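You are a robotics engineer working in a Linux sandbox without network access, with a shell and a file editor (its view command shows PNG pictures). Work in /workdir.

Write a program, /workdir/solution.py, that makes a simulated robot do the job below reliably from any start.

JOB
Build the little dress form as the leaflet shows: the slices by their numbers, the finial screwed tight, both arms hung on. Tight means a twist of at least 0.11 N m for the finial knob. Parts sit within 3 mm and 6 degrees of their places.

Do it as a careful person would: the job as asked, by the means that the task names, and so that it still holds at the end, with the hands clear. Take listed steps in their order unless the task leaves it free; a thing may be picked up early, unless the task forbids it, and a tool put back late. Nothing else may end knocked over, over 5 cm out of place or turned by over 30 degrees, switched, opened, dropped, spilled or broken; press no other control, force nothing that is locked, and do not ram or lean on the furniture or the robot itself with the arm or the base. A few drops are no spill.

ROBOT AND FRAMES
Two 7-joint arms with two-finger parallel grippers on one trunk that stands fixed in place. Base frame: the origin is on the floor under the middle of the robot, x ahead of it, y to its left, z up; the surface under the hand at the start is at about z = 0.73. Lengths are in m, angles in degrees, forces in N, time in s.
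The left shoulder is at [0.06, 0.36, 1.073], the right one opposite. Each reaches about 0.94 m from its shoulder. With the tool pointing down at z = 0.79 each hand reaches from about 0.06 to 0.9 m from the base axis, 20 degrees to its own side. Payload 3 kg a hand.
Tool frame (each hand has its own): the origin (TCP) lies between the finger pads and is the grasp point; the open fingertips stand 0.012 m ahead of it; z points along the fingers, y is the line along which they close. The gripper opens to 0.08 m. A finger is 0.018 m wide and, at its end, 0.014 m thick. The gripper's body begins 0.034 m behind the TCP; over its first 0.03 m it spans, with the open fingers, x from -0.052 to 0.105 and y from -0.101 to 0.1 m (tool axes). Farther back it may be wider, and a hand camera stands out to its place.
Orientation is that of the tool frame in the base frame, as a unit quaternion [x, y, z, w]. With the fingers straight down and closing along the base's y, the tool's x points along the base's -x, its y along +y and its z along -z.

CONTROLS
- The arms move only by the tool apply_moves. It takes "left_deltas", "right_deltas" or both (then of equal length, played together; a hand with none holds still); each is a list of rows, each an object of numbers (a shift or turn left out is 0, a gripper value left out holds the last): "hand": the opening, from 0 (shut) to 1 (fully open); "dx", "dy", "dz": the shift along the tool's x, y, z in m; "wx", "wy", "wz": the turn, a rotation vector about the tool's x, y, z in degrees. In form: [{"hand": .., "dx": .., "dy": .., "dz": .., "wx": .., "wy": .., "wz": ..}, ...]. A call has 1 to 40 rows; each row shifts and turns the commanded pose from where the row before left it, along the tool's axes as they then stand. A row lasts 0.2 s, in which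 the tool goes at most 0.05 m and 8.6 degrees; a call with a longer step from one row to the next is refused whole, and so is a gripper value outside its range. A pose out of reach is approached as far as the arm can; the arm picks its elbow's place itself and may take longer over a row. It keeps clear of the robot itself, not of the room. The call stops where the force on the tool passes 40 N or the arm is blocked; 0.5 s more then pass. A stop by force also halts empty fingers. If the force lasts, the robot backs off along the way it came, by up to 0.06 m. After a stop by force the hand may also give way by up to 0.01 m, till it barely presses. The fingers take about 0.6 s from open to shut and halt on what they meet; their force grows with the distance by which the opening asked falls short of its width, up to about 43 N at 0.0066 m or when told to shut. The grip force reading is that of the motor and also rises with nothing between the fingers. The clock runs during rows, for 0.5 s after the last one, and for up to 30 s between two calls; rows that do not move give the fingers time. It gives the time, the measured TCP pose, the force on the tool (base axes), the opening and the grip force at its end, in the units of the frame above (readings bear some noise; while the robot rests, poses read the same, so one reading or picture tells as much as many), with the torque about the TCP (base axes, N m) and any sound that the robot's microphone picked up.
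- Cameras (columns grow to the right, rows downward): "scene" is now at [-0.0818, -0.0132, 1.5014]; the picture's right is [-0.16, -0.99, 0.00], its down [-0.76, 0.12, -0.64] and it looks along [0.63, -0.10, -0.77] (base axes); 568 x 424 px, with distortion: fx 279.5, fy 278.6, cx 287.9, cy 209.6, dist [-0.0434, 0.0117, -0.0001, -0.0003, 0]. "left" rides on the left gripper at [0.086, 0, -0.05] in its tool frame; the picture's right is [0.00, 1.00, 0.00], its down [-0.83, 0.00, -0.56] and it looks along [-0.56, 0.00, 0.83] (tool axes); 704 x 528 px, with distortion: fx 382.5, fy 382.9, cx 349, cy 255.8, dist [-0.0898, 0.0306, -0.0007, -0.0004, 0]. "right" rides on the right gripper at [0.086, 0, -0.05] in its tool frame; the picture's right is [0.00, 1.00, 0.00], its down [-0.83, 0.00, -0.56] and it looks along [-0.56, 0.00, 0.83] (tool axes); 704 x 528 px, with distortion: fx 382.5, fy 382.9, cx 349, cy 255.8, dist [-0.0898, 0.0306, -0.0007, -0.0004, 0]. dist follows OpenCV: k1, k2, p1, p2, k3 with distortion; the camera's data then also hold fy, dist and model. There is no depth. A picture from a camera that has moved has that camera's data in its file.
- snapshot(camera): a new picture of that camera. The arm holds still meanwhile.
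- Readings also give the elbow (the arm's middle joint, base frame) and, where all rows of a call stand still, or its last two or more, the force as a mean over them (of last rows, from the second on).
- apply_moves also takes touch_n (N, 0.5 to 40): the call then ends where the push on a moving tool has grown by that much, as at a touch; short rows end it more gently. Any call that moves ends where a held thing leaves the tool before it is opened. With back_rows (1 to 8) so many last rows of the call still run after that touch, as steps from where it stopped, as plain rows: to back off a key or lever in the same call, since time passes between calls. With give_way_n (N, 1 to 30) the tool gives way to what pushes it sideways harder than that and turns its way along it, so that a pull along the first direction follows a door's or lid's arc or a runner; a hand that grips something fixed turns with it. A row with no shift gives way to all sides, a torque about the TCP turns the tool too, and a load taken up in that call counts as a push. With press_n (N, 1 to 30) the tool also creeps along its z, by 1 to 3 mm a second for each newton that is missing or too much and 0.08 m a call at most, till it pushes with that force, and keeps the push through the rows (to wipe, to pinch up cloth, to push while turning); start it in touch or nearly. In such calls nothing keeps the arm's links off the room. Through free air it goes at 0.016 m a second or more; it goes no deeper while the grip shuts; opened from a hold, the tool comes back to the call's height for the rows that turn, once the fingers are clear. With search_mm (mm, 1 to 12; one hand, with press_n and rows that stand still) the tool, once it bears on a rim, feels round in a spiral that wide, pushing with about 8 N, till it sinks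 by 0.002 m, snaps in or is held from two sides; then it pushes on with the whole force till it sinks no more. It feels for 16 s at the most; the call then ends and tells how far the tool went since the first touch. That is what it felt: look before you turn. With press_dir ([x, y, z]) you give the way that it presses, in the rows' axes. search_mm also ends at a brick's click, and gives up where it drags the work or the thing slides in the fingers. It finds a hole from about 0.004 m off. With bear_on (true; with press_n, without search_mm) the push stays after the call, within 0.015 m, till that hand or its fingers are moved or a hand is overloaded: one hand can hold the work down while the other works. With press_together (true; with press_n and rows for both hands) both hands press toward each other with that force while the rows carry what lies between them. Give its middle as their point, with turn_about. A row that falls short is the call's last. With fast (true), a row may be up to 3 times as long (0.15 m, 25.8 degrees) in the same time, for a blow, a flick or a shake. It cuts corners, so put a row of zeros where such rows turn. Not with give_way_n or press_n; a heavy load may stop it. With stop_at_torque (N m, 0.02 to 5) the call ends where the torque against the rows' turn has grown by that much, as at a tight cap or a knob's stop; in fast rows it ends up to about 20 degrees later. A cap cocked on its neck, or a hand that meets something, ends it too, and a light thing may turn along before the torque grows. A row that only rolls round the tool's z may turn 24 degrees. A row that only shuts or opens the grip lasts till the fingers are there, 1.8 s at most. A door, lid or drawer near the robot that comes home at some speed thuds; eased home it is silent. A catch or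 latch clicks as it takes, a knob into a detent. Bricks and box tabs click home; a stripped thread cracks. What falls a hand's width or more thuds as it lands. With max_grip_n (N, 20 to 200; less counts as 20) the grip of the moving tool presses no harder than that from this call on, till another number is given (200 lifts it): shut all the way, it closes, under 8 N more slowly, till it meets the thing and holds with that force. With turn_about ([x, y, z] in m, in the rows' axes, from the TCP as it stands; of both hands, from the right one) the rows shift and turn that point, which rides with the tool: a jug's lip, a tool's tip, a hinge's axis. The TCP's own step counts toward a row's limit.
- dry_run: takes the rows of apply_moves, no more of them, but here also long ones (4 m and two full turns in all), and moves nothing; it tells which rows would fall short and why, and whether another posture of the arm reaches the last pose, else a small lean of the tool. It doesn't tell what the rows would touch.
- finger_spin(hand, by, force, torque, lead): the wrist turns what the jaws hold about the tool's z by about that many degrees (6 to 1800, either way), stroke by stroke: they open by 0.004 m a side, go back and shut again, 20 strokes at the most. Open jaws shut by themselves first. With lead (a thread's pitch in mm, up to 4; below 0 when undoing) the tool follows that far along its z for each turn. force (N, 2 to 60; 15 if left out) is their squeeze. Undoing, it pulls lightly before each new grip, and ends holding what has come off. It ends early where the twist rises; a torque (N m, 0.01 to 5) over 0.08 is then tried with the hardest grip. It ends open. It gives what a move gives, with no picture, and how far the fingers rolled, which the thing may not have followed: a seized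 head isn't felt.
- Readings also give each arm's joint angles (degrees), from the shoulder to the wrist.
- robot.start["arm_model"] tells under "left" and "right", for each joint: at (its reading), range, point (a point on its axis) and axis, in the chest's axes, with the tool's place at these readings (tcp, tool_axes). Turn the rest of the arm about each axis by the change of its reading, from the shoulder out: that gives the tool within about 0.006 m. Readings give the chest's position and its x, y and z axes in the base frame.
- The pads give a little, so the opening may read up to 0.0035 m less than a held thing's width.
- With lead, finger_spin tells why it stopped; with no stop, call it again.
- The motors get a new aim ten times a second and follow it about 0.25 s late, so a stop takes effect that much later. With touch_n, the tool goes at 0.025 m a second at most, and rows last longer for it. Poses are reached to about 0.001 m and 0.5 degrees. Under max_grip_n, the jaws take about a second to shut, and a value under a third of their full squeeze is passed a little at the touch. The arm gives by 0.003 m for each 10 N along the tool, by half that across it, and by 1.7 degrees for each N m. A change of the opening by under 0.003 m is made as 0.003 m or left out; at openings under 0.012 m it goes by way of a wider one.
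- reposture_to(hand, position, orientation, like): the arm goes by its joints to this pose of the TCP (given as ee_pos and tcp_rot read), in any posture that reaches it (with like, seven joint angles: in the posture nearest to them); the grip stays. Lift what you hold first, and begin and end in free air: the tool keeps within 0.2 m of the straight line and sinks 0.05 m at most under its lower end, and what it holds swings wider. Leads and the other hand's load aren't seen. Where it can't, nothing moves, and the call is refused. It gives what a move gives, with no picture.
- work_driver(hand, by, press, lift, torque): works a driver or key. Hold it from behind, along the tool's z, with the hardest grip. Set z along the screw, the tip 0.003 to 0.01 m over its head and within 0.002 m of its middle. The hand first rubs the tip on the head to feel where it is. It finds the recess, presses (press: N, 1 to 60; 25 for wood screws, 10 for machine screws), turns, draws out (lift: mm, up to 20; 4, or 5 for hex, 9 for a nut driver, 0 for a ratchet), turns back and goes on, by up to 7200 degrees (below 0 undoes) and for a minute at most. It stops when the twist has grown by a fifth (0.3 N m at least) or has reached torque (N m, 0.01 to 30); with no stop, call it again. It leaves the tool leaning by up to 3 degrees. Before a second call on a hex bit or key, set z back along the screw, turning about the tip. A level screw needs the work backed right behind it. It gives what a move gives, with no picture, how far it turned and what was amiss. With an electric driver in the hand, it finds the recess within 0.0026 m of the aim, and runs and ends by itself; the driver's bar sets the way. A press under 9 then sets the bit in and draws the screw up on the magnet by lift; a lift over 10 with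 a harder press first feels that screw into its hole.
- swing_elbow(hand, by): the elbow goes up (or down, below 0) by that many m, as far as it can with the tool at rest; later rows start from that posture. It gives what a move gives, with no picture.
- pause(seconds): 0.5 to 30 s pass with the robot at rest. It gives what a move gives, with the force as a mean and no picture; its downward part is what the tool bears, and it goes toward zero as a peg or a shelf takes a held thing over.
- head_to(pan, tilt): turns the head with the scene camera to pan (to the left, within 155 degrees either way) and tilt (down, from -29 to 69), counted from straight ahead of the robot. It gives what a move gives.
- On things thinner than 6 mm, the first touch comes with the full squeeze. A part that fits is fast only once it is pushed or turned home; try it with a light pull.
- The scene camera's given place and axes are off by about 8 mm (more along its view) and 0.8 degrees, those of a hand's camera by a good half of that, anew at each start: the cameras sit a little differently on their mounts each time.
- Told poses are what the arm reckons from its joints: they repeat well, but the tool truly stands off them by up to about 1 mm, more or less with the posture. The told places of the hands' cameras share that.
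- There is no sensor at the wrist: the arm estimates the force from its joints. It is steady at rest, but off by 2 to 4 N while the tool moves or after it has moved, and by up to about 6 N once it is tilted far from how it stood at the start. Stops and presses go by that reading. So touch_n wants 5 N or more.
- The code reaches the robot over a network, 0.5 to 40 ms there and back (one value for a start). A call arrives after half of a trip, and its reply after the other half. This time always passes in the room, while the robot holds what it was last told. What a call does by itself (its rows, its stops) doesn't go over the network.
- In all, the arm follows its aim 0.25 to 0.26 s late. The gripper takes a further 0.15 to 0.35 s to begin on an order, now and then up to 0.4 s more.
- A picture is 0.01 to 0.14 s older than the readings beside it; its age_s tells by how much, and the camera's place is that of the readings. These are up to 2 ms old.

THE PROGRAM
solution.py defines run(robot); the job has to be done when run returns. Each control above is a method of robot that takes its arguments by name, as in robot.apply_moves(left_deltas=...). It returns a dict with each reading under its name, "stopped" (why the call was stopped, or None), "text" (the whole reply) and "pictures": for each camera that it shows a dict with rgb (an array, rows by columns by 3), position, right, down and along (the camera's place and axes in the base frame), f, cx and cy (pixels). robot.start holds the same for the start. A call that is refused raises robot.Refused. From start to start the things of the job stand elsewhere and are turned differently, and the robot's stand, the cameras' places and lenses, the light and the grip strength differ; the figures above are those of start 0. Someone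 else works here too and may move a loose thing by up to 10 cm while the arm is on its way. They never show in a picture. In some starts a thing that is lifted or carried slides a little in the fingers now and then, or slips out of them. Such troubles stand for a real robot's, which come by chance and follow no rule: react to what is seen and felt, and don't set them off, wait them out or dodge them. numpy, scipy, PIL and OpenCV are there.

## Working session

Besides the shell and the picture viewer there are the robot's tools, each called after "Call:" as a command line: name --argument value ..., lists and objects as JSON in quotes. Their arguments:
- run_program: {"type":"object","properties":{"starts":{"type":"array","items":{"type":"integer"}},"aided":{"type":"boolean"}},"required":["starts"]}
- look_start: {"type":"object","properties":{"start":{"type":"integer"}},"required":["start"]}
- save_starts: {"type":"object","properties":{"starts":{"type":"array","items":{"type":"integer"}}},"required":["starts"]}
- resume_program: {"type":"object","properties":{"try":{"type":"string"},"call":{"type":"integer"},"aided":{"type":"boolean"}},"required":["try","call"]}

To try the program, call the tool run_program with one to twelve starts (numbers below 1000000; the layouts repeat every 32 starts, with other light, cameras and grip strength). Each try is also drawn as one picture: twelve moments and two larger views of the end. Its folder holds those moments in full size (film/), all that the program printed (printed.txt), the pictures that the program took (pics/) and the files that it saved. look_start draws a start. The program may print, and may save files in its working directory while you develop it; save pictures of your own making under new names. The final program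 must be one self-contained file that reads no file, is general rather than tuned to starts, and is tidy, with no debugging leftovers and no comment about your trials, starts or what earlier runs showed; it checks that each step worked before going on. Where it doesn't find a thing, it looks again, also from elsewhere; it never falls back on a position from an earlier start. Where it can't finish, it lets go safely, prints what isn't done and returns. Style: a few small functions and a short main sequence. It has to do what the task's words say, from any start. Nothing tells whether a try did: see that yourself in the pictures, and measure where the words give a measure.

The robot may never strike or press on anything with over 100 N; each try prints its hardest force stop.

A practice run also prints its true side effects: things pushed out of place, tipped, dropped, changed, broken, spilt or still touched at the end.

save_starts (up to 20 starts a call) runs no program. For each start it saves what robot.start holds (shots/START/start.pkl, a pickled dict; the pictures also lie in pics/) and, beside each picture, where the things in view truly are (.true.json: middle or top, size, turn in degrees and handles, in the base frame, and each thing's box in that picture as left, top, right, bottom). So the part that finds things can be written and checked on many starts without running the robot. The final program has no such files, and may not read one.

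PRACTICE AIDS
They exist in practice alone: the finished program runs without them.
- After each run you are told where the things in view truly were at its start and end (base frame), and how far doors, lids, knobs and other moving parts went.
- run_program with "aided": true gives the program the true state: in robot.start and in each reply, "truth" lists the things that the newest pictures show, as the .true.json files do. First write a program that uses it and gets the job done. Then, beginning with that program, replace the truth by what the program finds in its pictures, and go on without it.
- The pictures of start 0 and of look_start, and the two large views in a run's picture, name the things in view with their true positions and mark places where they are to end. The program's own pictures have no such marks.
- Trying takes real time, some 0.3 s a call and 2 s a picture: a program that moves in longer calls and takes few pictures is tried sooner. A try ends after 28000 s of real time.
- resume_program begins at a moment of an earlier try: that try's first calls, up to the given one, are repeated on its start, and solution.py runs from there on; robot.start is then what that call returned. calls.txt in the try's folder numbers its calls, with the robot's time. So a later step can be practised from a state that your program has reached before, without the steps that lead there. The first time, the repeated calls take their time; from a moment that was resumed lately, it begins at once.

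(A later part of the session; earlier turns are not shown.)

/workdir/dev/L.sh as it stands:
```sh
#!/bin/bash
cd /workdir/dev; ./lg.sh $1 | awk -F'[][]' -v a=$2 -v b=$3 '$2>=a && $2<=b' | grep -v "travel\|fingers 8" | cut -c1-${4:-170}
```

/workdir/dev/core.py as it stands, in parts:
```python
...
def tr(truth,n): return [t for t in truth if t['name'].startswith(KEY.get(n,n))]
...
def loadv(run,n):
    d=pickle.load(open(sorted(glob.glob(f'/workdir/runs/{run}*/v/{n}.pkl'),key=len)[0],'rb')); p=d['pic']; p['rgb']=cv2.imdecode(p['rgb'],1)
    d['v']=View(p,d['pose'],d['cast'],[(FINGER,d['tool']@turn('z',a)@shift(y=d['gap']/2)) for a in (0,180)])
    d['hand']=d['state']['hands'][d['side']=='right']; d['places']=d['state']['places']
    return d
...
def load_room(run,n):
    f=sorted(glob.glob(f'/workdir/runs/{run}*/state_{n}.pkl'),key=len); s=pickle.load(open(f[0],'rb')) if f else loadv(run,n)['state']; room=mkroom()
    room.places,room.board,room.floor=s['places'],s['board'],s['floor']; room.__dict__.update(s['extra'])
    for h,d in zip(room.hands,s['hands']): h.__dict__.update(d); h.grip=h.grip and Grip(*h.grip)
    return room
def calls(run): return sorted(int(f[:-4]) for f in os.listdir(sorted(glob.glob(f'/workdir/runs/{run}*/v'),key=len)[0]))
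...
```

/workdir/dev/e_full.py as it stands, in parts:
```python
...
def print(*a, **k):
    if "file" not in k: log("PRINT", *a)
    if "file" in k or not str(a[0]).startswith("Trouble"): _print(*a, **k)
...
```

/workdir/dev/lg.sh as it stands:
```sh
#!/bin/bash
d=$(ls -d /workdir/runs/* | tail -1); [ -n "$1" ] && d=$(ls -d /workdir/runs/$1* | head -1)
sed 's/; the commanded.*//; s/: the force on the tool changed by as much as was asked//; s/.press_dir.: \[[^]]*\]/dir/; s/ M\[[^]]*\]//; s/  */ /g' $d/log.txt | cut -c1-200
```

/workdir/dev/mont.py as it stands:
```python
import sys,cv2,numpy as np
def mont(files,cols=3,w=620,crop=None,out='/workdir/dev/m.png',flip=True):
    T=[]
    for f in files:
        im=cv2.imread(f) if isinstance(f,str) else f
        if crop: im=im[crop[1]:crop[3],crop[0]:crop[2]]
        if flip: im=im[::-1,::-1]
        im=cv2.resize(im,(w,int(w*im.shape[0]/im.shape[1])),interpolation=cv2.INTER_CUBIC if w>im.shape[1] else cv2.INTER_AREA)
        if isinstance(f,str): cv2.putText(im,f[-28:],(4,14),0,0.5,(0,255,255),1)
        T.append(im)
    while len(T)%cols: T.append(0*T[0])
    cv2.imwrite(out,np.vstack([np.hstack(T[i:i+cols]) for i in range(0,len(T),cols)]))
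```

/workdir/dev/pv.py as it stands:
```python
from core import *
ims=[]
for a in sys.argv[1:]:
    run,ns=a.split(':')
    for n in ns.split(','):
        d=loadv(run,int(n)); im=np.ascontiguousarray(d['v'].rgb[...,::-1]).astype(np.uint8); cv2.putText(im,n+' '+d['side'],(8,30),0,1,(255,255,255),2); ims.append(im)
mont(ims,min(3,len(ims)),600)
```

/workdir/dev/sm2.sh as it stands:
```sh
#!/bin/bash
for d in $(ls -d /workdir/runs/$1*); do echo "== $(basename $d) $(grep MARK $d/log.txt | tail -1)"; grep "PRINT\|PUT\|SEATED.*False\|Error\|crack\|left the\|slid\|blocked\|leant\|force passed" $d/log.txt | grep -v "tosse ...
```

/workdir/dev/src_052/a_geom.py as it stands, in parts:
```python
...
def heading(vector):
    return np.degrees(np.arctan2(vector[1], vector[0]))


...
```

Call:
run_program --starts '[124,125,126,127,128,129,130,131,132,133,152,144]' --aided true

```text
start 124: the program ran to its end; ended at 1712 s after 872 calls; force stops 0; side effects: df shoulder on the floor; picture: runs/053_start124/film.png
truly, at the start (base frame, m): dress form stand middle [0.825, 0.044, 0.78], turned 88.0 degrees; hem slice middle [0.766, -0.118, 0.753], turned -2.0 degrees; hip slice middle [0.611, 0.423, 0.753], turned 138.0 degrees; belly slice middle [0.744, -0.301, 0.753], turned 163.0 degrees; waist slice middle [0.808, 0.192, 0.753], turned 132.0 degrees; midriff slice middle [0.642, -0.186, 0.753], turned 3.0 degrees; rib slice middle [0.761, 0.376, 0.753], turned 80.0 degrees; bust slice middle [0.695, 0.216, 0.753], turned -51.0 degrees; shoulder slice middle [0.571, -0.327, 0.754], turned 63.0 degrees; form neck middle [0.555, 0.319, 0.759], turned -79.0 degrees; neck disc middle [0.599, 0.03, 0.749], turned -90.0 degrees; form arm middle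 [0.818, -0.373, 0.797], turned -90.0 degrees; form arm middle [0.817, -0.273, 0.797], turned 90.0 degrees; finial knob middle [0.65, -0.096, 0.75], turned -61.0 degrees; green work board middle [0.714, 0.031, 0.782], turned -90.0 degrees
truly, at the end (base frame, m): dress form stand middle [0.712, 0.01, 0.78], turned 113.0 degrees; hem slice middle [0.711, 0.009, 0.828], turned 113.0 degrees; hip slice middle [0.711, 0.009, 0.848], turned 113.0 degrees; belly slice middle [0.712, 0.009, 0.868], turned 113.0 degrees; waist slice middle [0.714, 0.01, 0.888], turned 114.0 degrees; midriff slice middle [0.716, 0.011, 0.907], turned 115.0 degrees; rib slice middle [0.717, 0.011, 0.927], turned 115.0 degrees; bust slice middle [0.717, 0.012, 0.947], turned 115.0 degrees; shoulder slice middle [0.443, -0.073, 0.019], turned 25.0 degrees; form neck middle [0.555, 0.319, 0.759], turned -79.0 degrees; neck disc middle [0.599, 0.03, 0.749], turned -90.0 degrees; form arm middle [0.818, -0.373, 0.797], turned -90.0 degrees; form arm middle [0.817, -0.274, 0.797], turned 90.0 degrees; finial knob middle [0.632, -0.103, 0.75], turned -90.0 degrees
Not done: mounting the shoulder, mounting the neck, mounting the disc, mounting the finial, tightening the finial, mounting the first arm, mounting the second arm, straightening the form

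start 125: the program ran to its end; ended at 1200 s after 703 calls; force stops 0; side effects: none; picture: runs/053_start125/film.png
truly, at the start (base frame, m): dress form stand middle [0.623, -0.006, 0.78], turned -101.0 degrees; hem slice middle [0.539, -0.203, 0.753], turned -36.0 degrees; hip slice middle [0.384, 0.374, 0.753], turned -96.0 degrees; belly slice middle [0.5, -0.333, 0.753], turned 84.0 degrees; waist slice middle [0.642, 0.244, 0.753], turned 126.0 degrees; midriff slice middle [0.375, -0.237, 0.753], turned -163.0 degrees; rib slice middle [0.553, 0.358, 0.753], turned -51.0 degrees; bust slice middle [0.512, 0.194, 0.753], turned -142.0 degrees; shoulder slice middle [0.383, -0.39, 0.754], turned 135.0 degrees; form neck middle [0.681, 0.11, 0.759], turned -108.0 degrees; neck disc middle [0.409, -0.005, 0.749], turned -89.0 degrees; form arm middle [0.631, -0.406, 0.797], turned -89.0 degrees; form arm middle [0.629, -0.306, 0.797], turned 91.0 degrees; finial knob middle [0.628, 0.15, 0.75], turned -96.0 degrees; green work board middle [0.524, -0.003, 0.782], turned -89.0 degrees; dress form leaflet middle [0.846, -0.065, 0.863], turned -81.0 degrees
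truly, at the end (base frame, m): dress form stand middle [0.563, 0.027, 0.78], turned -102.0 degrees; hem slice middle [0.565, 0.028, 0.828], turned -101.0 degrees; hip slice middle [0.565, 0.028, 0.848], turned -102.0 degrees; belly slice middle [0.564, 0.028, 0.868], turned -103.0 degrees; waist slice middle [0.562, 0.029, 0.888], turned -104.0 degrees; midriff slice middle [0.56, 0.03, 0.908], turned -104.0 degrees; rib slice middle [0.558, 0.03, 0.927], turned -103.0 degrees; bust slice middle [0.559, 0.029, 0.947], turned -103.0 degrees; shoulder slice middle [0.562, 0.029, 0.968], turned -104.0 degrees; form neck middle [0.563, 0.029, 0.993], turned -104.0 degrees; neck disc middle [0.563, 0.028, 1.002], turned -78.0 degrees; form arm middle [0.574, 0.076, 0.936], turned 76.0 degrees; form arm middle [0.551, -0.02, 0.936], turned -104.0 degrees; finial knob middle [0.563, 0.029, 1.019], turned 117.0 degrees
The dress form is built.

start 126: the program ran to its end; ended at 1264 s after 716 calls; force stops 0; side effects: none; picture: runs/053_start126/film.png
truly, at the start (base frame, m): dress form stand middle [0.7, -0.017, 0.78], turned -5.0 degrees; hem slice middle [0.695, -0.174, 0.753], turned -135.0 degrees; hip slice middle [0.579, 0.38, 0.753], turned -114.0 degrees; belly slice middle [0.623, -0.412, 0.753], turned -162.0 degrees; waist slice middle [0.716, 0.125, 0.753], turned -42.0 degrees; midriff slice middle [0.486, -0.238, 0.753], turned -86.0 degrees; rib slice middle [0.775, 0.266, 0.753], turned -5.0 degrees; bust slice middle [0.642, 0.211, 0.753], turned 178.0 degrees; shoulder slice middle [0.512, -0.375, 0.754], turned -95.0 degrees; form neck middle [0.514, -0.074, 0.759], turned -84.0 degrees; neck disc middle [0.506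, -0.015, 0.749], turned -90.0 degrees; form arm middle [0.723, -0.419, 0.797], turned -90.0 degrees; form arm middle [0.722, -0.319, 0.797], turned 90.0 degrees; finial knob middle [0.484, 0.127, 0.75], turned 16.0 degrees; green work board middle [0.621, -0.015, 0.782], turned -90.0 degrees; dress form leaflet middle [0.926, -0.002, 0.863], turned -90.0 degrees
truly, at the end (base frame, m): dress form stand middle [0.641, -0.035, 0.78], turned -30.0 degrees; hem slice middle [0.642, -0.034, 0.828], turned -29.0 degrees; hip slice middle [0.642, -0.034, 0.848], turned -30.0 degrees; belly slice middle [0.641, -0.034, 0.868], turned -31.0 degrees; waist slice middle [0.641, -0.036, 0.888], turned -31.0 degrees; midriff slice middle [0.639, -0.038, 0.908], turned -31.0 degrees; rib slice middle [0.639, -0.039, 0.927], turned -31.0 degrees; bust slice middle [0.639, -0.039, 0.947], turned -30.0 degrees; shoulder slice middle [0.641, -0.036, 0.968], turned -30.0 degrees; form neck middle [0.641, -0.035, 0.993], turned -123.0 degrees; neck disc middle [0.641, -0.035, 1.002], turned -79.0 degrees; form arm middle [0.599, -0.011, 0.936], turned 150.0 degrees; form arm middle [0.684, -0.06, 0.936], turned -30.0 degrees; finial knob middle [0.641, -0.035, 1.019], turned -179.0 degrees
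The dress form is built.

start 127: the program ran to its end; ended at 1128 s after 636 calls; force stops 0; side effects: none; picture: runs/053_start127/film.png
truly, at the start (base frame, m): dress form stand middle [0.668, -0.059, 0.78], turned 169.0 degrees; hem slice middle [0.661, -0.196, 0.753], turned -163.0 degrees; hip slice middle [0.478, 0.262, 0.753], turned -83.0 degrees; belly slice middle [0.642, -0.371, 0.753], turned 133.0 degrees; waist slice middle [0.728, 0.117, 0.753], turned 14.0 degrees; midriff slice middle [0.497, -0.236, 0.753], turned -87.0 degrees; rib slice middle [0.68, 0.364, 0.753], turned -124.0 degrees; bust slice middle [0.594, 0.111, 0.753], turned -12.0 degrees; shoulder slice middle [0.46, -0.388, 0.754], turned -96.0 degrees; form neck middle [0.558, 0.229, 0.759], turned -118.0 degrees; neck disc middle [0.502, -0.025, 0.749], turned -89.0 degrees; form arm middle [0.723, -0.427, 0.797], turned -89.0 degrees; form arm middle [0.721, -0.327, 0.797], turned 91.0 degrees; finial knob middle [0.457, 0.072, 0.75], turned 94.0 degrees; green work board middle [0.617, -0.023, 0.782], turned -89.0 degrees
truly, at the end (base frame, m): dress form stand middle [0.627, -0.064, 0.78], turned 168.0 degrees; hem slice middle [0.626, -0.065, 0.828], turned 169.0 degrees; hip slice middle [0.626, -0.065, 0.848], turned 167.0 degrees; belly slice middle [0.627, -0.065, 0.868], turned 166.0 degrees; waist slice middle [0.627, -0.063, 0.888], turned 166.0 degrees; midriff slice middle [0.627, -0.06, 0.908], turned 166.0 degrees; rib slice middle [0.627, -0.059, 0.927], turned 166.0 degrees; bust slice middle [0.627, -0.059, 0.947], turned 168.0 degrees; shoulder slice middle [0.627, -0.062, 0.968], turned 168.0 degrees; form neck middle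 [0.627, -0.063, 0.993], turned -103.0 degrees; neck disc middle [0.626, -0.063, 1.002], turned -75.0 degrees; form arm middle [0.675, -0.073, 0.936], turned -12.0 degrees; form arm middle [0.578, -0.053, 0.936], turned 168.0 degrees; finial knob middle [0.627, -0.063, 1.019], turned 133.0 degrees
The dress form is built.

start 128: the program ran to its end; ended at 1106 s after 638 calls; force stops 0; side effects: none; picture: runs/053_start128/film.png
truly, at the start (base frame, m): dress form stand middle [0.596, -0.096, 0.78], turned 40.0 degrees; hem slice middle [0.623, -0.276, 0.753], turned -39.0 degrees; hip slice middle [0.463, 0.282, 0.753], turned 21.0 degrees; belly slice middle [0.55, -0.446, 0.753], turned 95.0 degrees; waist slice middle [0.712, 0.051, 0.753], turned 111.0 degrees; midriff slice middle [0.505, -0.322, 0.753], turned -78.0 degrees; rib slice middle [0.697, 0.18, 0.753], turned 104.0 degrees; bust slice middle [0.554, 0.1, 0.753], turned 158.0 degrees; shoulder slice middle [0.434, -0.504, 0.754], turned 157.0 degrees; form neck middle [0.442, -0.236, 0.759], turned 100.0 degrees; neck disc middle [0.46, -0.11, 0.749], turned -90.0 degrees; form arm middle [0.675, -0.515, 0.797], turned -90.0 degrees; form arm middle [0.675, -0.415, 0.797], turned 90.0 degrees; finial knob middle [0.382, -0.011, 0.741], turned -176.0 degrees; green work board middle [0.575, -0.11, 0.782], turned -90.0 degrees
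truly, at the end (base frame, m): dress form stand middle [0.596, -0.096, 0.78], turned 40.0 degrees; hem slice middle [0.595, -0.095, 0.828], turned 40.0 degrees; hip slice middle [0.595, -0.095, 0.848], turned 38.0 degrees; belly slice middle [0.595, -0.095, 0.868], turned 38.0 degrees; waist slice middle [0.596, -0.097, 0.888], turned 38.0 degrees; midriff slice middle [0.597, -0.099, 0.908], turned 40.0 degrees; rib slice middle [0.598, -0.099, 0.927], turned 40.0 degrees; bust slice middle [0.598, -0.099, 0.947], turned 40.0 degrees; shoulder slice middle [0.595, -0.097, 0.968], turned 39.0 degrees; form neck middle [0.595, -0.096, 0.993], turned 131.0 degrees; neck disc middle [0.595, -0.096, 1.002], turned -69.0 degrees; form arm middle [0.557, -0.127, 0.936], turned -141.0 degrees; form arm middle [0.634, -0.065, 0.936], turned 39.0 degrees; finial knob middle [0.595, -0.096, 1.019], turned -3.0 degrees
The dress form is built.

start 129: the program ran to its end; ended at 1105 s after 622 calls; force stops 0; side effects: none; picture: runs/053_start129/film.png
truly, at the start (base frame, m): dress form stand middle [0.496, -0.126, 0.78], turned 25.0 degrees; hem slice middle [0.563, -0.288, 0.753], turned -84.0 degrees; hip slice middle [0.301, 0.198, 0.753], turned -145.0 degrees; belly slice middle [0.453, -0.436, 0.753], turned 136.0 degrees; waist slice middle [0.551, 0.124, 0.753], turned -10.0 degrees; midriff slice middle [0.349, -0.327, 0.753], turned 154.0 degrees; rib slice middle [0.566, 0.239, 0.753], turned -66.0 degrees; bust slice middle [0.483, 0.026, 0.753], turned 0.0 degrees; shoulder slice middle [0.285, -0.497, 0.754], turned 85.0 degrees; form neck middle [0.347, 0.295, 0.759], turned -70.0 degrees; neck disc middle [0.311, -0.119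, 0.749], turned -89.0 degrees; form arm middle [0.534, -0.519, 0.797], turned -89.0 degrees; form arm middle [0.531, -0.42, 0.797], turned 91.0 degrees; finial knob middle [0.267, -0.148, 0.75], turned -32.0 degrees; green work board middle [0.426, -0.116, 0.782], turned -89.0 degrees; dress form leaflet middle [0.75, -0.11, 0.863], turned -91.0 degrees
truly, at the end (base frame, m): dress form stand middle [0.496, -0.126, 0.78], turned 25.0 degrees; hem slice middle [0.496, -0.125, 0.828], turned 24.0 degrees; hip slice middle [0.496, -0.124, 0.848], turned 22.0 degrees; belly slice middle [0.496, -0.125, 0.868], turned 21.0 degrees; waist slice middle [0.497, -0.126, 0.888], turned 22.0 degrees; midriff slice middle [0.498, -0.128, 0.908], turned 23.0 degrees; rib slice middle [0.498, -0.129, 0.927], turned 24.0 degrees; bust slice middle [0.498, -0.129, 0.947], turned 24.0 degrees; shoulder slice middle [0.496, -0.126, 0.968], turned 25.0 degrees; form neck middle [0.496, -0.126, 0.993], turned -65.0 degrees; neck disc middle [0.496, -0.126, 1.002], turned -80.0 degrees; form arm middle [0.451, -0.147, 0.936], turned -155.0 degrees; form arm middle [0.541, -0.105, 0.936], turned 25.0 degrees; finial knob middle [0.496, -0.126, 1.019], turned 140.0 degrees
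The dress form is built.

start 130: the program ran to its end; ended at 1238 s after 711 calls; force stops 0; side effects: none; picture: runs/053_start130/film.png
truly, at the start (base frame, m): dress form stand middle [0.714, 0.043, 0.78], turned -63.0 degrees; hem slice middle [0.737, -0.112, 0.753], turned 154.0 degrees; hip slice middle [0.462, 0.389, 0.753], turned 113.0 degrees; belly slice middle [0.641, -0.241, 0.753], turned -177.0 degrees; waist slice middle [0.748, 0.244, 0.753], turned -68.0 degrees; midriff slice middle [0.561, -0.122, 0.753], turned -71.0 degrees; rib slice middle [0.731, 0.436, 0.753], turned 115.0 degrees; bust slice middle [0.63, 0.254, 0.753], turned -161.0 degrees; shoulder slice middle [0.53, -0.253, 0.754], turned -104.0 degrees; form neck middle [0.632, 0.374, 0.759], turned 173.0 degrees; neck disc middle [0.51, 0.09, 0.749], turned -90.0 degrees; form arm middle [0.725, -0.315, 0.797], turned -90.0 degrees; form arm middle [0.725, -0.215, 0.797], turned 90.0 degrees; finial knob middle [0.464, 0.046, 0.75], turned -108.0 degrees; green work board middle [0.625, 0.09, 0.782], turned -90.0 degrees
truly, at the end (base frame, m): dress form stand middle [0.665, 0.03, 0.78], turned -63.0 degrees; hem slice middle [0.666, 0.031, 0.828], turned -62.0 degrees; hip slice middle [0.666, 0.031, 0.848], turned -64.0 degrees; belly slice middle [0.665, 0.031, 0.868], turned -65.0 degrees; waist slice middle [0.664, 0.03, 0.888], turned -65.0 degrees; midriff slice middle [0.662, 0.029, 0.908], turned -65.0 degrees; rib slice middle [0.66, 0.029, 0.927], turned -65.0 degrees; bust slice middle [0.661, 0.029, 0.947], turned -64.0 degrees; shoulder slice middle [0.663, 0.031, 0.968], turned -63.0 degrees; form neck middle [0.664, 0.031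, 0.993], turned 113.0 degrees; neck disc middle [0.663, 0.031, 1.002], turned -112.0 degrees; form arm middle [0.725, -0.314, 0.797], turned -90.0 degrees; form arm middle [0.754, -0.156, 0.746], turned 88.0 degrees; finial knob middle [0.664, 0.031, 1.019], turned -151.0 degrees
Not done: mounting the first arm, mounting the second arm, straightening the form

start 131: the program ran to its end; ended at 1100 s after 638 calls; force stops 0; side effects: none; picture: runs/053_start131/film.png
truly, at the start (base frame, m): dress form stand middle [0.621, 0.068, 0.78], turned 9.0 degrees; hem slice middle [0.619, -0.159, 0.753], turned 26.0 degrees; hip slice middle [0.486, 0.434, 0.753], turned -121.0 degrees; belly slice middle [0.56, -0.303, 0.753], turned 34.0 degrees; waist slice middle [0.675, 0.289, 0.753], turned 176.0 degrees; midriff slice middle [0.454, -0.198, 0.753], turned 79.0 degrees; rib slice middle [0.677, 0.42, 0.753], turned -103.0 degrees; bust slice middle [0.572, 0.25, 0.753], turned -151.0 degrees; shoulder slice middle [0.413, -0.33, 0.754], turned 68.0 degrees; form neck middle [0.422, 0.091, 0.759], turned 112.0 degrees; neck disc middle [0.46, 0.04, 0.749], turned -90.0 degrees; form arm middle [0.675, -0.365, 0.797], turned -90.0 degrees; form arm middle [0.675, -0.265, 0.797], turned 90.0 degrees; finial knob middle [0.579, -0.085, 0.75], turned 134.0 degrees; green work board middle [0.575, 0.04, 0.782], turned -90.0 degrees
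truly, at the end (base frame, m): dress form stand middle [0.625, 0.071, 0.78], turned 34.0 degrees; hem slice middle [0.624, 0.072, 0.828], turned 35.0 degrees; hip slice middle [0.624, 0.072, 0.848], turned 34.0 degrees; belly slice middle [0.624, 0.071, 0.868], turned 32.0 degrees; waist slice middle [0.625, 0.07, 0.888], turned 33.0 degrees; midriff slice middle [0.626, 0.068, 0.908], turned 34.0 degrees; rib slice middle [0.627, 0.068, 0.927], turned 35.0 degrees; bust slice middle [0.627, 0.068, 0.947], turned 36.0 degrees; shoulder slice middle [0.624, 0.071, 0.968], turned 35.0 degrees; form neck middle [0.624, 0.071, 0.993], turned 121.0 degrees; neck disc middle [0.624, 0.071, 1.002], turned -102.0 degrees; form arm middle [0.584, 0.043, 0.936], turned -145.0 degrees; form arm middle [0.664, 0.1, 0.936], turned 35.0 degrees; finial knob middle [0.624, 0.071, 1.019], turned -173.0 degrees
The dress form is built.

start 132: the program ran to its end; ended at 1136 s after 649 calls; force stops 0; side effects: none; picture: runs/053_start132/film.png
truly, at the start (base frame, m): dress form stand middle [0.739, -0.095, 0.78], turned -89.0 degrees; hem slice middle [0.742, -0.255, 0.753], turned 110.0 degrees; hip slice middle [0.618, 0.299, 0.753], turned -99.0 degrees; belly slice middle [0.718, -0.441, 0.753], turned 45.0 degrees; waist slice middle [0.849, 0.062, 0.753], turned 123.0 degrees; midriff slice middle [0.601, -0.284, 0.753], turned 173.0 degrees; rib slice middle [0.722, 0.243, 0.753], turned -52.0 degrees; bust slice middle [0.688, 0.09, 0.753], turned 91.0 degrees; shoulder slice middle [0.582, -0.419, 0.754], turned 23.0 degrees; form neck middle [0.776, 0.144, 0.759], turned -52.0 degrees; neck disc middle [0.6, -0.061, 0.749], turned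 -89.0 degrees; form arm middle [0.825, -0.461, 0.797], turned -89.0 degrees; form arm middle [0.822, -0.361, 0.797], turned 91.0 degrees; finial knob middle [0.595, 0.159, 0.75], turned 88.0 degrees; green work board middle [0.715, -0.059, 0.782], turned -89.0 degrees
truly, at the end (base frame, m): dress form stand middle [0.715, -0.059, 0.78], turned -64.0 degrees; hem slice middle [0.717, -0.059, 0.828], turned -62.0 degrees; hip slice middle [0.717, -0.058, 0.848], turned -64.0 degrees; belly slice middle [0.716, -0.058, 0.868], turned -65.0 degrees; waist slice middle [0.714, -0.059, 0.888], turned -64.0 degrees; midriff slice middle [0.712, -0.06, 0.908], turned -64.0 degrees; rib slice middle [0.711, -0.061, 0.927], turned -64.0 degrees; bust slice middle [0.711, -0.061, 0.947], turned -64.0 degrees; shoulder slice middle [0.715, -0.059, 0.968], turned -64.0 degrees; form neck middle [0.715, -0.059, 0.993], turned -67.0 degrees; neck disc middle [0.715, -0.059, 1.002], turned -100.0 degrees; form arm middle [0.693, -0.014, 0.936], turned 119.0 degrees; form arm middle [0.737, -0.103, 0.936], turned -64.0 degrees; finial knob middle [0.715, -0.059, 1.019], turned 140.0 degrees
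The dress form is built.

start 133: the program ran to its end; ended at 1209 s after 658 calls; force stops 0; side effects: none; picture: runs/053_start133/film.png
truly, at the start (base frame, m): dress form stand middle [0.685, 0.09, 0.78], turned -116.0 degrees; hem slice middle [0.709, -0.159, 0.753], turned -83.0 degrees; hip slice middle [0.525, 0.443, 0.753], turned 72.0 degrees; belly slice middle [0.606, -0.332, 0.753], turned -68.0 degrees; waist slice middle [0.711, 0.24, 0.753], turned 92.0 degrees; midriff slice middle [0.54, -0.215, 0.753], turned -42.0 degrees; rib slice middle [0.772, 0.487, 0.752], turned 106.0 degrees; bust slice middle [0.611, 0.306, 0.753], turned -68.0 degrees; shoulder slice middle [0.483, -0.334, 0.754], turned -132.0 degrees; form neck middle [0.487, 0.119, 0.759], turned -69.0 degrees; neck disc middle [0.506, 0.045, 0.749], turned -91.0 degrees; form arm middle [0.713, -0.364, 0.797], turned -91.0 degrees; form arm middle [0.715, -0.265, 0.797], turned 89.0 degrees; finial knob middle [0.638, -0.106, 0.75], turned 11.0 degrees; green work board middle [0.621, 0.042, 0.782], turned -91.0 degrees
truly, at the end (base frame, m): dress form stand middle [0.641, 0.062, 0.78], turned -66.0 degrees; hem slice middle [0.642, 0.063, 0.828], turned -67.0 degrees; hip slice middle [0.642, 0.063, 0.848], turned -68.0 degrees; belly slice middle [0.642, 0.063, 0.868], turned -70.0 degrees; waist slice middle [0.64, 0.062, 0.888], turned -69.0 degrees; midriff slice middle [0.638, 0.062, 0.908], turned -68.0 degrees; rib slice middle [0.637, 0.061, 0.927], turned -66.0 degrees; bust slice middle [0.637, 0.061, 0.947], turned -66.0 degrees; shoulder slice middle [0.64, 0.062, 0.968], turned -67.0 degrees; form neck middle [0.64, 0.063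, 0.993], turned -70.0 degrees; neck disc middle [0.641, 0.062, 1.002], turned -121.0 degrees; form arm middle [0.621, 0.109, 0.936], turned 113.0 degrees; form arm middle [0.66, 0.017, 0.936], turned -67.0 degrees; finial knob middle [0.64, 0.063, 1.019], turned 129.0 degrees
The dress form is built.

start 152: the program ran to its end; ended at 1194 s after 718 calls; force stops 1, the hardest at 40 N; side effects: none; picture: runs/053_start152/film.png
truly, at the start (base frame, m): dress form stand middle [0.621, -0.206, 0.78], turned 161.0 degrees; hem slice middle [0.755, -0.269, 0.753], turned 94.0 degrees; hip slice middle [0.573, 0.251, 0.753], turned 31.0 degrees; belly slice middle [0.651, -0.457, 0.753], turned 134.0 degrees; waist slice middle [0.758, 0.106, 0.753], turned -11.0 degrees; midriff slice middle [0.543, -0.355, 0.753], turned 131.0 degrees; rib slice middle [0.751, 0.323, 0.753], turned 22.0 degrees; bust slice middle [0.595, 0.123, 0.753], turned 80.0 degrees; shoulder slice middle [0.476, -0.485, 0.754], turned 67.0 degrees; form neck middle [0.76, 0.031, 0.759], turned 88.0 degrees; neck disc middle [0.51, -0.11, 0.749], turned -90.0 degrees; form arm middle [0.725, -0.515, 0.797], turned -90.0 degrees; form arm middle [0.725, -0.415, 0.797], turned 90.0 degrees; finial knob middle [0.74, -0.064, 0.75], turned -3.0 degrees; green work board middle [0.625, -0.11, 0.782], turned -90.0 degrees
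truly, at the end (base frame, m): dress form stand middle [0.614, -0.041, 0.78], turned 161.0 degrees; hem slice middle [0.613, -0.042, 0.828], turned 160.0 degrees; hip slice middle [0.613, -0.042, 0.848], turned 159.0 degrees; belly slice middle [0.613, -0.042, 0.868], turned 158.0 degrees; waist slice middle [0.614, -0.04, 0.888], turned 157.0 degrees; midriff slice middle [0.614, -0.039, 0.908], turned 157.0 degrees; rib slice middle [0.615, -0.038, 0.927], turned 158.0 degrees; bust slice middle [0.615, -0.038, 0.947], turned 159.0 degrees; shoulder slice middle [0.614, -0.041, 0.968], turned 160.0 degrees; form neck middle [0.614, -0.042, 0.993], turned 160.0 degrees; neck disc middle [0.614, -0.042, 1.002], turned -146.0 degrees; form arm middle [0.66, -0.058, 0.936], turned -20.0 degrees; form arm middle [0.567, -0.026, 0.936], turned 160.0 degrees; finial knob middle [0.614, -0.042, 1.019], turned 122.0 degrees
The dress form is built.

start 144: the program ran to its end; ended at 1079 s after 609 calls; force stops 1, the hardest at 40 N; side effects: none; picture: runs/053_start144/film.png
truly, at the start (base frame, m): dress form stand middle [0.536, -0.091, 0.78], turned 149.0 degrees; hem slice middle [0.615, -0.286, 0.753], turned 14.0 degrees; hip slice middle [0.415, 0.214, 0.753], turned -12.0 degrees; belly slice middle [0.537, -0.434, 0.753], turned 83.0 degrees; waist slice middle [0.591, 0.065, 0.753], turned -173.0 degrees; midriff slice middle [0.385, -0.359, 0.753], turned 1.0 degrees; rib slice middle [0.576, 0.297, 0.753], turned -103.0 degrees; bust slice middle [0.484, 0.112, 0.753], turned 157.0 degrees; shoulder slice middle [0.431, -0.461, 0.754], turned -127.0 degrees; form neck middle [0.67, -0.109, 0.759], turned 54.0 degrees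; neck disc middle [0.402, -0.114, 0.749], turned -90.0 degrees; form arm middle [0.617, -0.52, 0.797], turned -90.0 degrees; form arm middle [0.616, -0.42, 0.797], turned 90.0 degrees; finial knob middle [0.787, -0.375, 0.741], turned 172.0 degrees; dress form leaflet middle [0.848, -0.027, 0.863], turned -85.0 degrees; green work board middle [0.517, -0.114, 0.782], turned -90.0 degrees
truly, at the end (base frame, m): dress form stand middle [0.536, -0.091, 0.78], turned 149.0 degrees; hem slice middle [0.536, -0.093, 0.828], turned 149.0 degrees; hip slice middle [0.536, -0.093, 0.848], turned 147.0 degrees; belly slice middle [0.537, -0.093, 0.868], turned 146.0 degrees; waist slice middle [0.538, -0.091, 0.888], turned 147.0 degrees; midriff slice middle [0.54, -0.089, 0.908], turned 147.0 degrees; rib slice middle [0.54, -0.088, 0.927], turned 148.0 degrees; bust slice middle [0.54, -0.088, 0.947], turned 148.0 degrees; shoulder slice middle [0.538, -0.092, 0.968], turned 149.0 degrees; form neck middle [0.537, -0.092, 0.993], turned -32.0 degrees; neck disc middle [0.538, -0.092, 1.002], turned -104.0 degrees; form arm middle [0.58, -0.118, 0.936], turned -31.0 degrees; form arm middle [0.495, -0.066, 0.936], turned 149.0 degrees; finial knob middle [0.537, -0.092, 1.019], turned 40.0 degrees
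The dress form is built.
```

```bash
cd /workdir/dev; ./sm2.sh 053 90 30; grep STEP ../runs/053_start124/log.txt | tail -3; grep STEP ../runs/053_start130/log.txt | tail -3
```

```text
== 053_start124 [872] MARK done real 3719
[64] PUT [0 0 0] left w38;[92] PUT [ 0 -0 0] right w29;[327] apply_moves stopped in row 5 (left hand): the held thing left the tool; the commande;[329] the bust is not in the fingers;[402] apply_moves heard: thud | stopped in row 4 (right hand): the held thing left the too;[404] the shoulder is not in the fingers;[546] the shoulder is not found;[601] PUSH shoulder;[601] no grip is found for the shoulder;[706] the shoulder is not found;[762] PUSH shoulder;[762] no grip is found for the shoulder;[867] the shoulder is not found;[872] Not done: mounting the shoulder, mounting the neck, mounting the disc, mounting the ;
== 053_start125 [703] MARK done real 2773
[67] PUT [0 0 0] left w55;[94] PUT [0 0 0] right w55;[124] PUT [0 0 0] right w30;[703] The dress form is built.;
== 053_start126 [716] MARK done real 2912
[63] PUT [ 0 -0 0] right w55;[481] SEATED finial False;[481] the finial did not go into its place;[511] PUT [ 0 -0 0] right w27;[716] The dress form is built.;
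== 053_start127 [636] MARK done real 2638
[63] PUT [ 0 -0 0] right w55;[159] PUT [ 0 -0 0] right w11;[636] The dress form is built.;
== 053_start128 [638] MARK done real 2609
[436] PUT [0 0 0] left w29;[638] The dress form is built.;
== 053_start129 [621] MARK done real 2520
[621] The dress form is built.;
== 053_start130 [711] MARK done real 2715
[62] PUT [0 0 0] left w55;[348] reposture_to stopped (right hand): the held thing left the tool; the commanded pose ;[348] the right arm did not get to its posture;[565] reposture_to heard: thud | stopped (right hand): the held thing left the tool; the c;[565] the right arm did not get to its posture;[591] PUSH first arm;[591] no grip is found for the first arm;[620] PUSH first arm;[620] no grip is found for the first arm;[649] PUSH first arm;[649] no grip is found for the first arm;[677] PUSH first arm;[677] no grip is found for the first arm;[706] PUSH first arm;[706] no grip is found for the first arm;[711] Not done: mounting the first arm, mounting the second arm, straightening the form;
== 053_start131 [638] MARK done real 2584
[67] PUT [0 0 0] left w55;[638] The dress form is built.;
== 053_start132 [649] MARK done real 2544
[65] PUT [ 0 -0 0] right w55;[92] PUT [0 0 0] left w11;[649] The dress form is built.;
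== 053_start133 [657] MARK done real 3023
[100] PUT [0 0 0] left w55;[657] The dress form is built.;
== 053_start144 [609] MARK done real 2716
[609] The dress form is built.;
== 053_start152 [718] MARK done real 3046
[60] PUT [ 0 -0 0] right w55;[84] PUT [ 0 -0 0] right w11;[110] PUT [0 0 0] right w22;[431] reposture_to heard: thud | stopped (left hand): the held thing left the tool; the co;[431] the left arm did not get to its posture;[718] The dress form is built.;
[317] STEP ['mounting the bust'] t 471
[382] STEP ['mounting the shoulder'] t 555
[867] STEP [] t 1675
[514] STEP ['tightening the finial'] t 734
[532] STEP ['mounting the first arm'] t 910
[706] STEP [] t 1222
```

```bash
cd /workdir/dev; ./L.sh 053_start124 382 470 190 | grep -v "judge .* 0.[0-2]" | head -50; python3 - <<'E'
from core import *
print([c for c in calls('053_start124') if 382<c<430])
r=load_room('053_start124',382)
print(r.board); print((inv(r.board)@r.places['shoulder'])[:3,3], r.places['stand'][:3,3])
print([c for c in calls('053_start130') if 532<c<600])
E
./L.sh 053_start130 548 592 190 | grep -v "judge .* 0.[0-2]" | head -50
```

```text
[382] refit bust 0.66 s 1.000 [ 0.39 -0.04 -0.21 -0.09 1.04 -0.56] T [-0.3 -0.2 -0.2] yaw 0.0 tilt 1.0/0
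[382] SEATED bust True
[382] MARK done real 1198
[382] STEP ['mounting the shoulder'] t 555
[382] TAKE shoulder right w12 tilt -0 cost 0.01
[390] fingers 26 {} F[1.2 1. 0. ] gap 26.4/0
[391] move r {} err [-0.38 -0.32 0.61 0.11 -0.01 -0.29] F[1.3 1. 0.1] gap 26.4/0
[392] move r {'touch_n': 8} err [ 0.32 -1.02 0.21 0.17 -0.11 -0.29] F[1.5 1. 0.8] gap 26.4/0
[393] fingers 0 {'max_grip_n': 30} F[1.6 1. 0.9] gap 10.0/25
[394] move r {} err [-0.28 -0.82 0.31 0.17 -0.11 -0.29] F[ 1.1 1.7 -0.9] gap 10.0/27
[396] refit shoulder 0.51 s 0.893 [ 0.43 0.09 0.09 0.34 0.18 -0.16] T [-1.6 0.7 -1.4] yaw -0.3 tilt 0.1/0
[396] hold [-0.98 0.27 0.07 -0.2 -0.07 -0.16]
[401] refit shoulder 0.36 s 0.886 [ 0.25 -0.2 -4.89 0.07 -0.38 0.45] T [ 0.2 -0.8 -1.5] yaw -0.3 tilt 0.8/0
[401] hold [-0.75 0.29 4.96 0.17 0.02 -0.61]
[402] apply_moves heard: thud | stopped in row 4 (right hand): the held thing left the tool
[402] move r {} err [-0.28 -0.46 0.36 -0.05 -0.04 0.04] F[ 1.1 0.4 -0.3] gap 0.0/31
[403] pause heard: thud
[404] hold [-0.75 0.29 4.96 0.17 0.02 -0.61]
[404] PRINT Trouble: the shoulder is not in the fingers
[406] fingers 0 {} F[ 1. 0.8 -0.5] gap 0.0/31
[407] HUNT shoulder
[417] search shoulder 0.06 T [448.1 81.8 750.1] yaw -177.9 tilt 97.5/107
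[424] refit shoulder 0.05 s 1.000 [ -8.87 14.88 -24.56 11.84 13.88 11.7 ] T [261.3 98.2 924.5] yaw 101.5 tilt 18.2/107
[424] search shoulder 0.05 T [261.7 111.6 957.2] yaw 46.2 tilt 7.4/107
[461] refit shoulder 0.53 s 1.000 [ 1.81 3.98 2.73 -11.43 5.61 -16.98] T [ 473.1 -297.7 734.6] yaw -26.7 tilt 42.2/107
[461] refit shoulder 0.58 s 1.000 [ 6.59 3.78 -4.15 6.13 -2.12 9.38] T [ 478.5 -296.1 729.8] yaw -13.3 tilt 42.1/107
[461] search shoulder 0.39 T [ 476.9 -297.9 728.9] yaw -17.5 tilt 43.9/107
[462] HUNT shoulder
[463] search shoulder 0.00 
[389, 396, 401, 404, 414, 417, 421, 424, 428]
[[ 1.   -0.01  0.    0.71]
 [ 0.01  1.    0.    0.03]
 [ 0.    0.    1.    0.74]
 [ 0.    0.    0.    1.  ]]
[-0.15 -0.36  0.  ] [0.71 0.01 0.74]
[540, 547, 556, 563, 572, 575, 580, 583, 591, 599]
[548] fingers 44 {} F[-2.8 1.3 0. ] gap 44.2/0
[549] move r {} err [-0.2 0.1 0. -0.04 0.1 0.02] F[-3.5 -0.7 0.2] gap 44.2/0
[549] TAKE first arm right w22 tilt -22 cost 1.17
[556] judge first arm 0.48 [-0.11 -1.35 0.71 -0.78 -0.37 -5.85] T [ 4.9 -0. 0.4] yaw 23.9 tilt 2.5/3
[556] judge first arm 0.43 [ 1.07 -0.74 0.31 -1.3 -0.06 0.87] T [-9.5 4.9 -0. ] yaw -59.5 tilt 3.1/3
[557] fingers 36 {} F[-0.3 -1. -1.5] gap 35.0/0
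[558] move r {} err [-0.18 0.41 -0.33 0.07 0.14 -0.18] F[-1. -1.4 -0.9] gap 35.0/0
[559] move r {'touch_n': 8} err [-0.16 0.66 -0.09 0.06 0.12 -0.26] F[ 0.1 -3.1 -0.5] gap 35.0/0
[560] fingers 0 {'max_grip_n': 30} F[-0.3 -2.9 -0.2] gap 16.7/28
[561] move r {} err [-0.48 0.31 0.47 0.07 0.14 -0.18] F[-0.5 -2.1 -1.7] gap 16.7/29
[563] hold [-0.9 0.07 0.22 -0.43 0.51 -0.46]
[565] reposture_to heard: thud | stopped (right hand): the held thing left the tool
[565] ASSUME FAIL from [ 50.2 38.8 -43.3 72.1 2.8 83.7 102.5] want [ 32.7 36. -17.6 75.9 10. 76.4 1.5] got [ 40.9 28.3 -26.9 89.8 8.1 61. 44.4] stopped stopped (right hand): the held thing l
[565] PRINT Trouble: the right arm did not get to its posture
[567] fingers 0 {} F[-2.2 0.2 -1.5] gap 0.0/23
[568] HUNT first arm
[575] refit first arm 0.16 s 1.000 [ 22.62 -1.9 -20.53 -25.33 14.88 -22.94] T [-10.5 5.3 18.2] yaw 32.8 tilt 29.8/88
[575] refit first arm 0.03 s 1.000 [ 14.4 1.37 13.82 -20.09 -23.91 -6.44] T [-15.2 -56.9 64. ] yaw -8.8 tilt 31.2/88
[575] search first arm 0.83 T [-0.4 -0.6 0.2] yaw -0.0 tilt 88.0/88
[576] HUNT first arm
[583] judge first arm 0.60 [ 0.5 -0.26 0.77 -3.01 -0.6 -0.42] T [ 0.4 2. -4.2] yaw 1.5 tilt 87.3/88
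[583] judge first arm 0.31 [-0.03 -0.09 -0.23 1.85 -0.03 -0.2 ] T [-0.7 2.5 11. ] yaw -2.6 tilt 88.1/88
[591] SLACK None
[591] PRINT PUSH first arm
[591] PRINT Trouble: no grip is found for the first arm
```

```bash
cd /workdir/dev; python3 pv.py 053_start124:396,401,404 053_start130:572,575,583; python3 - <<'E'
from core import *
for n in (396,401,404):
    d=loadv('053_start124',n); print(n,d['tool'][:3,3],d['tool'][:3,2],tr(d['truth'],'shoulder'))
r=load_room('053_start130',706)
for n,p in r.places.items(): print(n,(inv(r.board)@p)[:3,3].round(3),p[:3,3].round(3),round(heading(p[:3,0])),p[:3,2])
E
```

```text
396 [ 0.57 -0.33  0.82] [ 0. -0. -1.] [{'name': 'shoulder slice', 'centre': [0.571, -0.327, 0.799], 'size': [0.1, 0.049, 0.03], 'yaw': 63.0, 'tilt': 0, 'foot_top_z': [0.784, 0.814]}]
401 [0.71 0.01 1.03] [ 0.01 -0.   -1.  ] [{'name': 'shoulder slice', 'centre': [0.713, 0.011, 1.01], 'size': [0.1, 0.049, 0.03], 'yaw': 116.0, 'tilt': 0, 'foot_top_z': [0.994, 1.025]}]
404 [0.68 0.02 1.05] [ 0. -0. -1.] [{'name': 'shoulder slice', 'centre': [0.445, -0.074, 0.019], 'size': [0.1, 0.049, 0.03], 'yaw': 24.0, 'tilt': 108, 'foot_top_z': [-0.01, 0.049]}]
leaflet [ 0.32  0.08 -0.01] [0.94 0.17 0.73] 5 [0. 0. 1.]
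rack [ 0.1  -0.35  0.  ] [ 0.72 -0.27  0.74] 90 [0. 0. 1.]
disc [ 0.04 -0.06  0.26] [0.67 0.03 1.  ] 27 [0. 0. 1.]
first arm [ 0.17 -0.26  0.01] [ 0.79 -0.17  0.74] 88 [ 1.   -0.05  0.04]
second arm [ 0.1  -0.39  0.1 ] [ 0.72 -0.3   0.83] -89 [-0.01 -0.03  1.  ]
stand [ 0.04 -0.06  0.  ] [0.66 0.03 0.74] -64 [0. 0. 1.]
hem [ 0.04 -0.06  0.07] [0.66 0.03 0.81] -62 [0. 0. 1.]
hip [ 0.04 -0.06  0.1 ] [0.67 0.03 0.83] -63 [0. 0. 1.]
belly [ 0.04 -0.06  0.12] [0.66 0.03 0.85] -63 [0. 0. 1.]
waist [ 0.04 -0.06  0.13] [0.66 0.03 0.87] -63 [0. 0. 1.]
midriff [ 0.04 -0.06  0.15] [0.67 0.03 0.89] -62 [0. 0. 1.]
rib [ 0.04 -0.06  0.17] [0.67 0.03 0.91] -61 [0. 0. 1.]
bust [ 0.04 -0.06  0.2 ] [0.67 0.03 0.93] -63 [0. 0. 1.]
shoulder [ 0.04 -0.06  0.21] [0.66 0.03 0.95] -63 [0. 0. 1.]
neck [ 0.04 -0.06  0.23] [0.67 0.03 0.97] -63 [0. 0. 1.]
finial [ 0.04 -0.06  0.27] [0.67 0.03 1.  ] -33 [0. 0. 1.]
```

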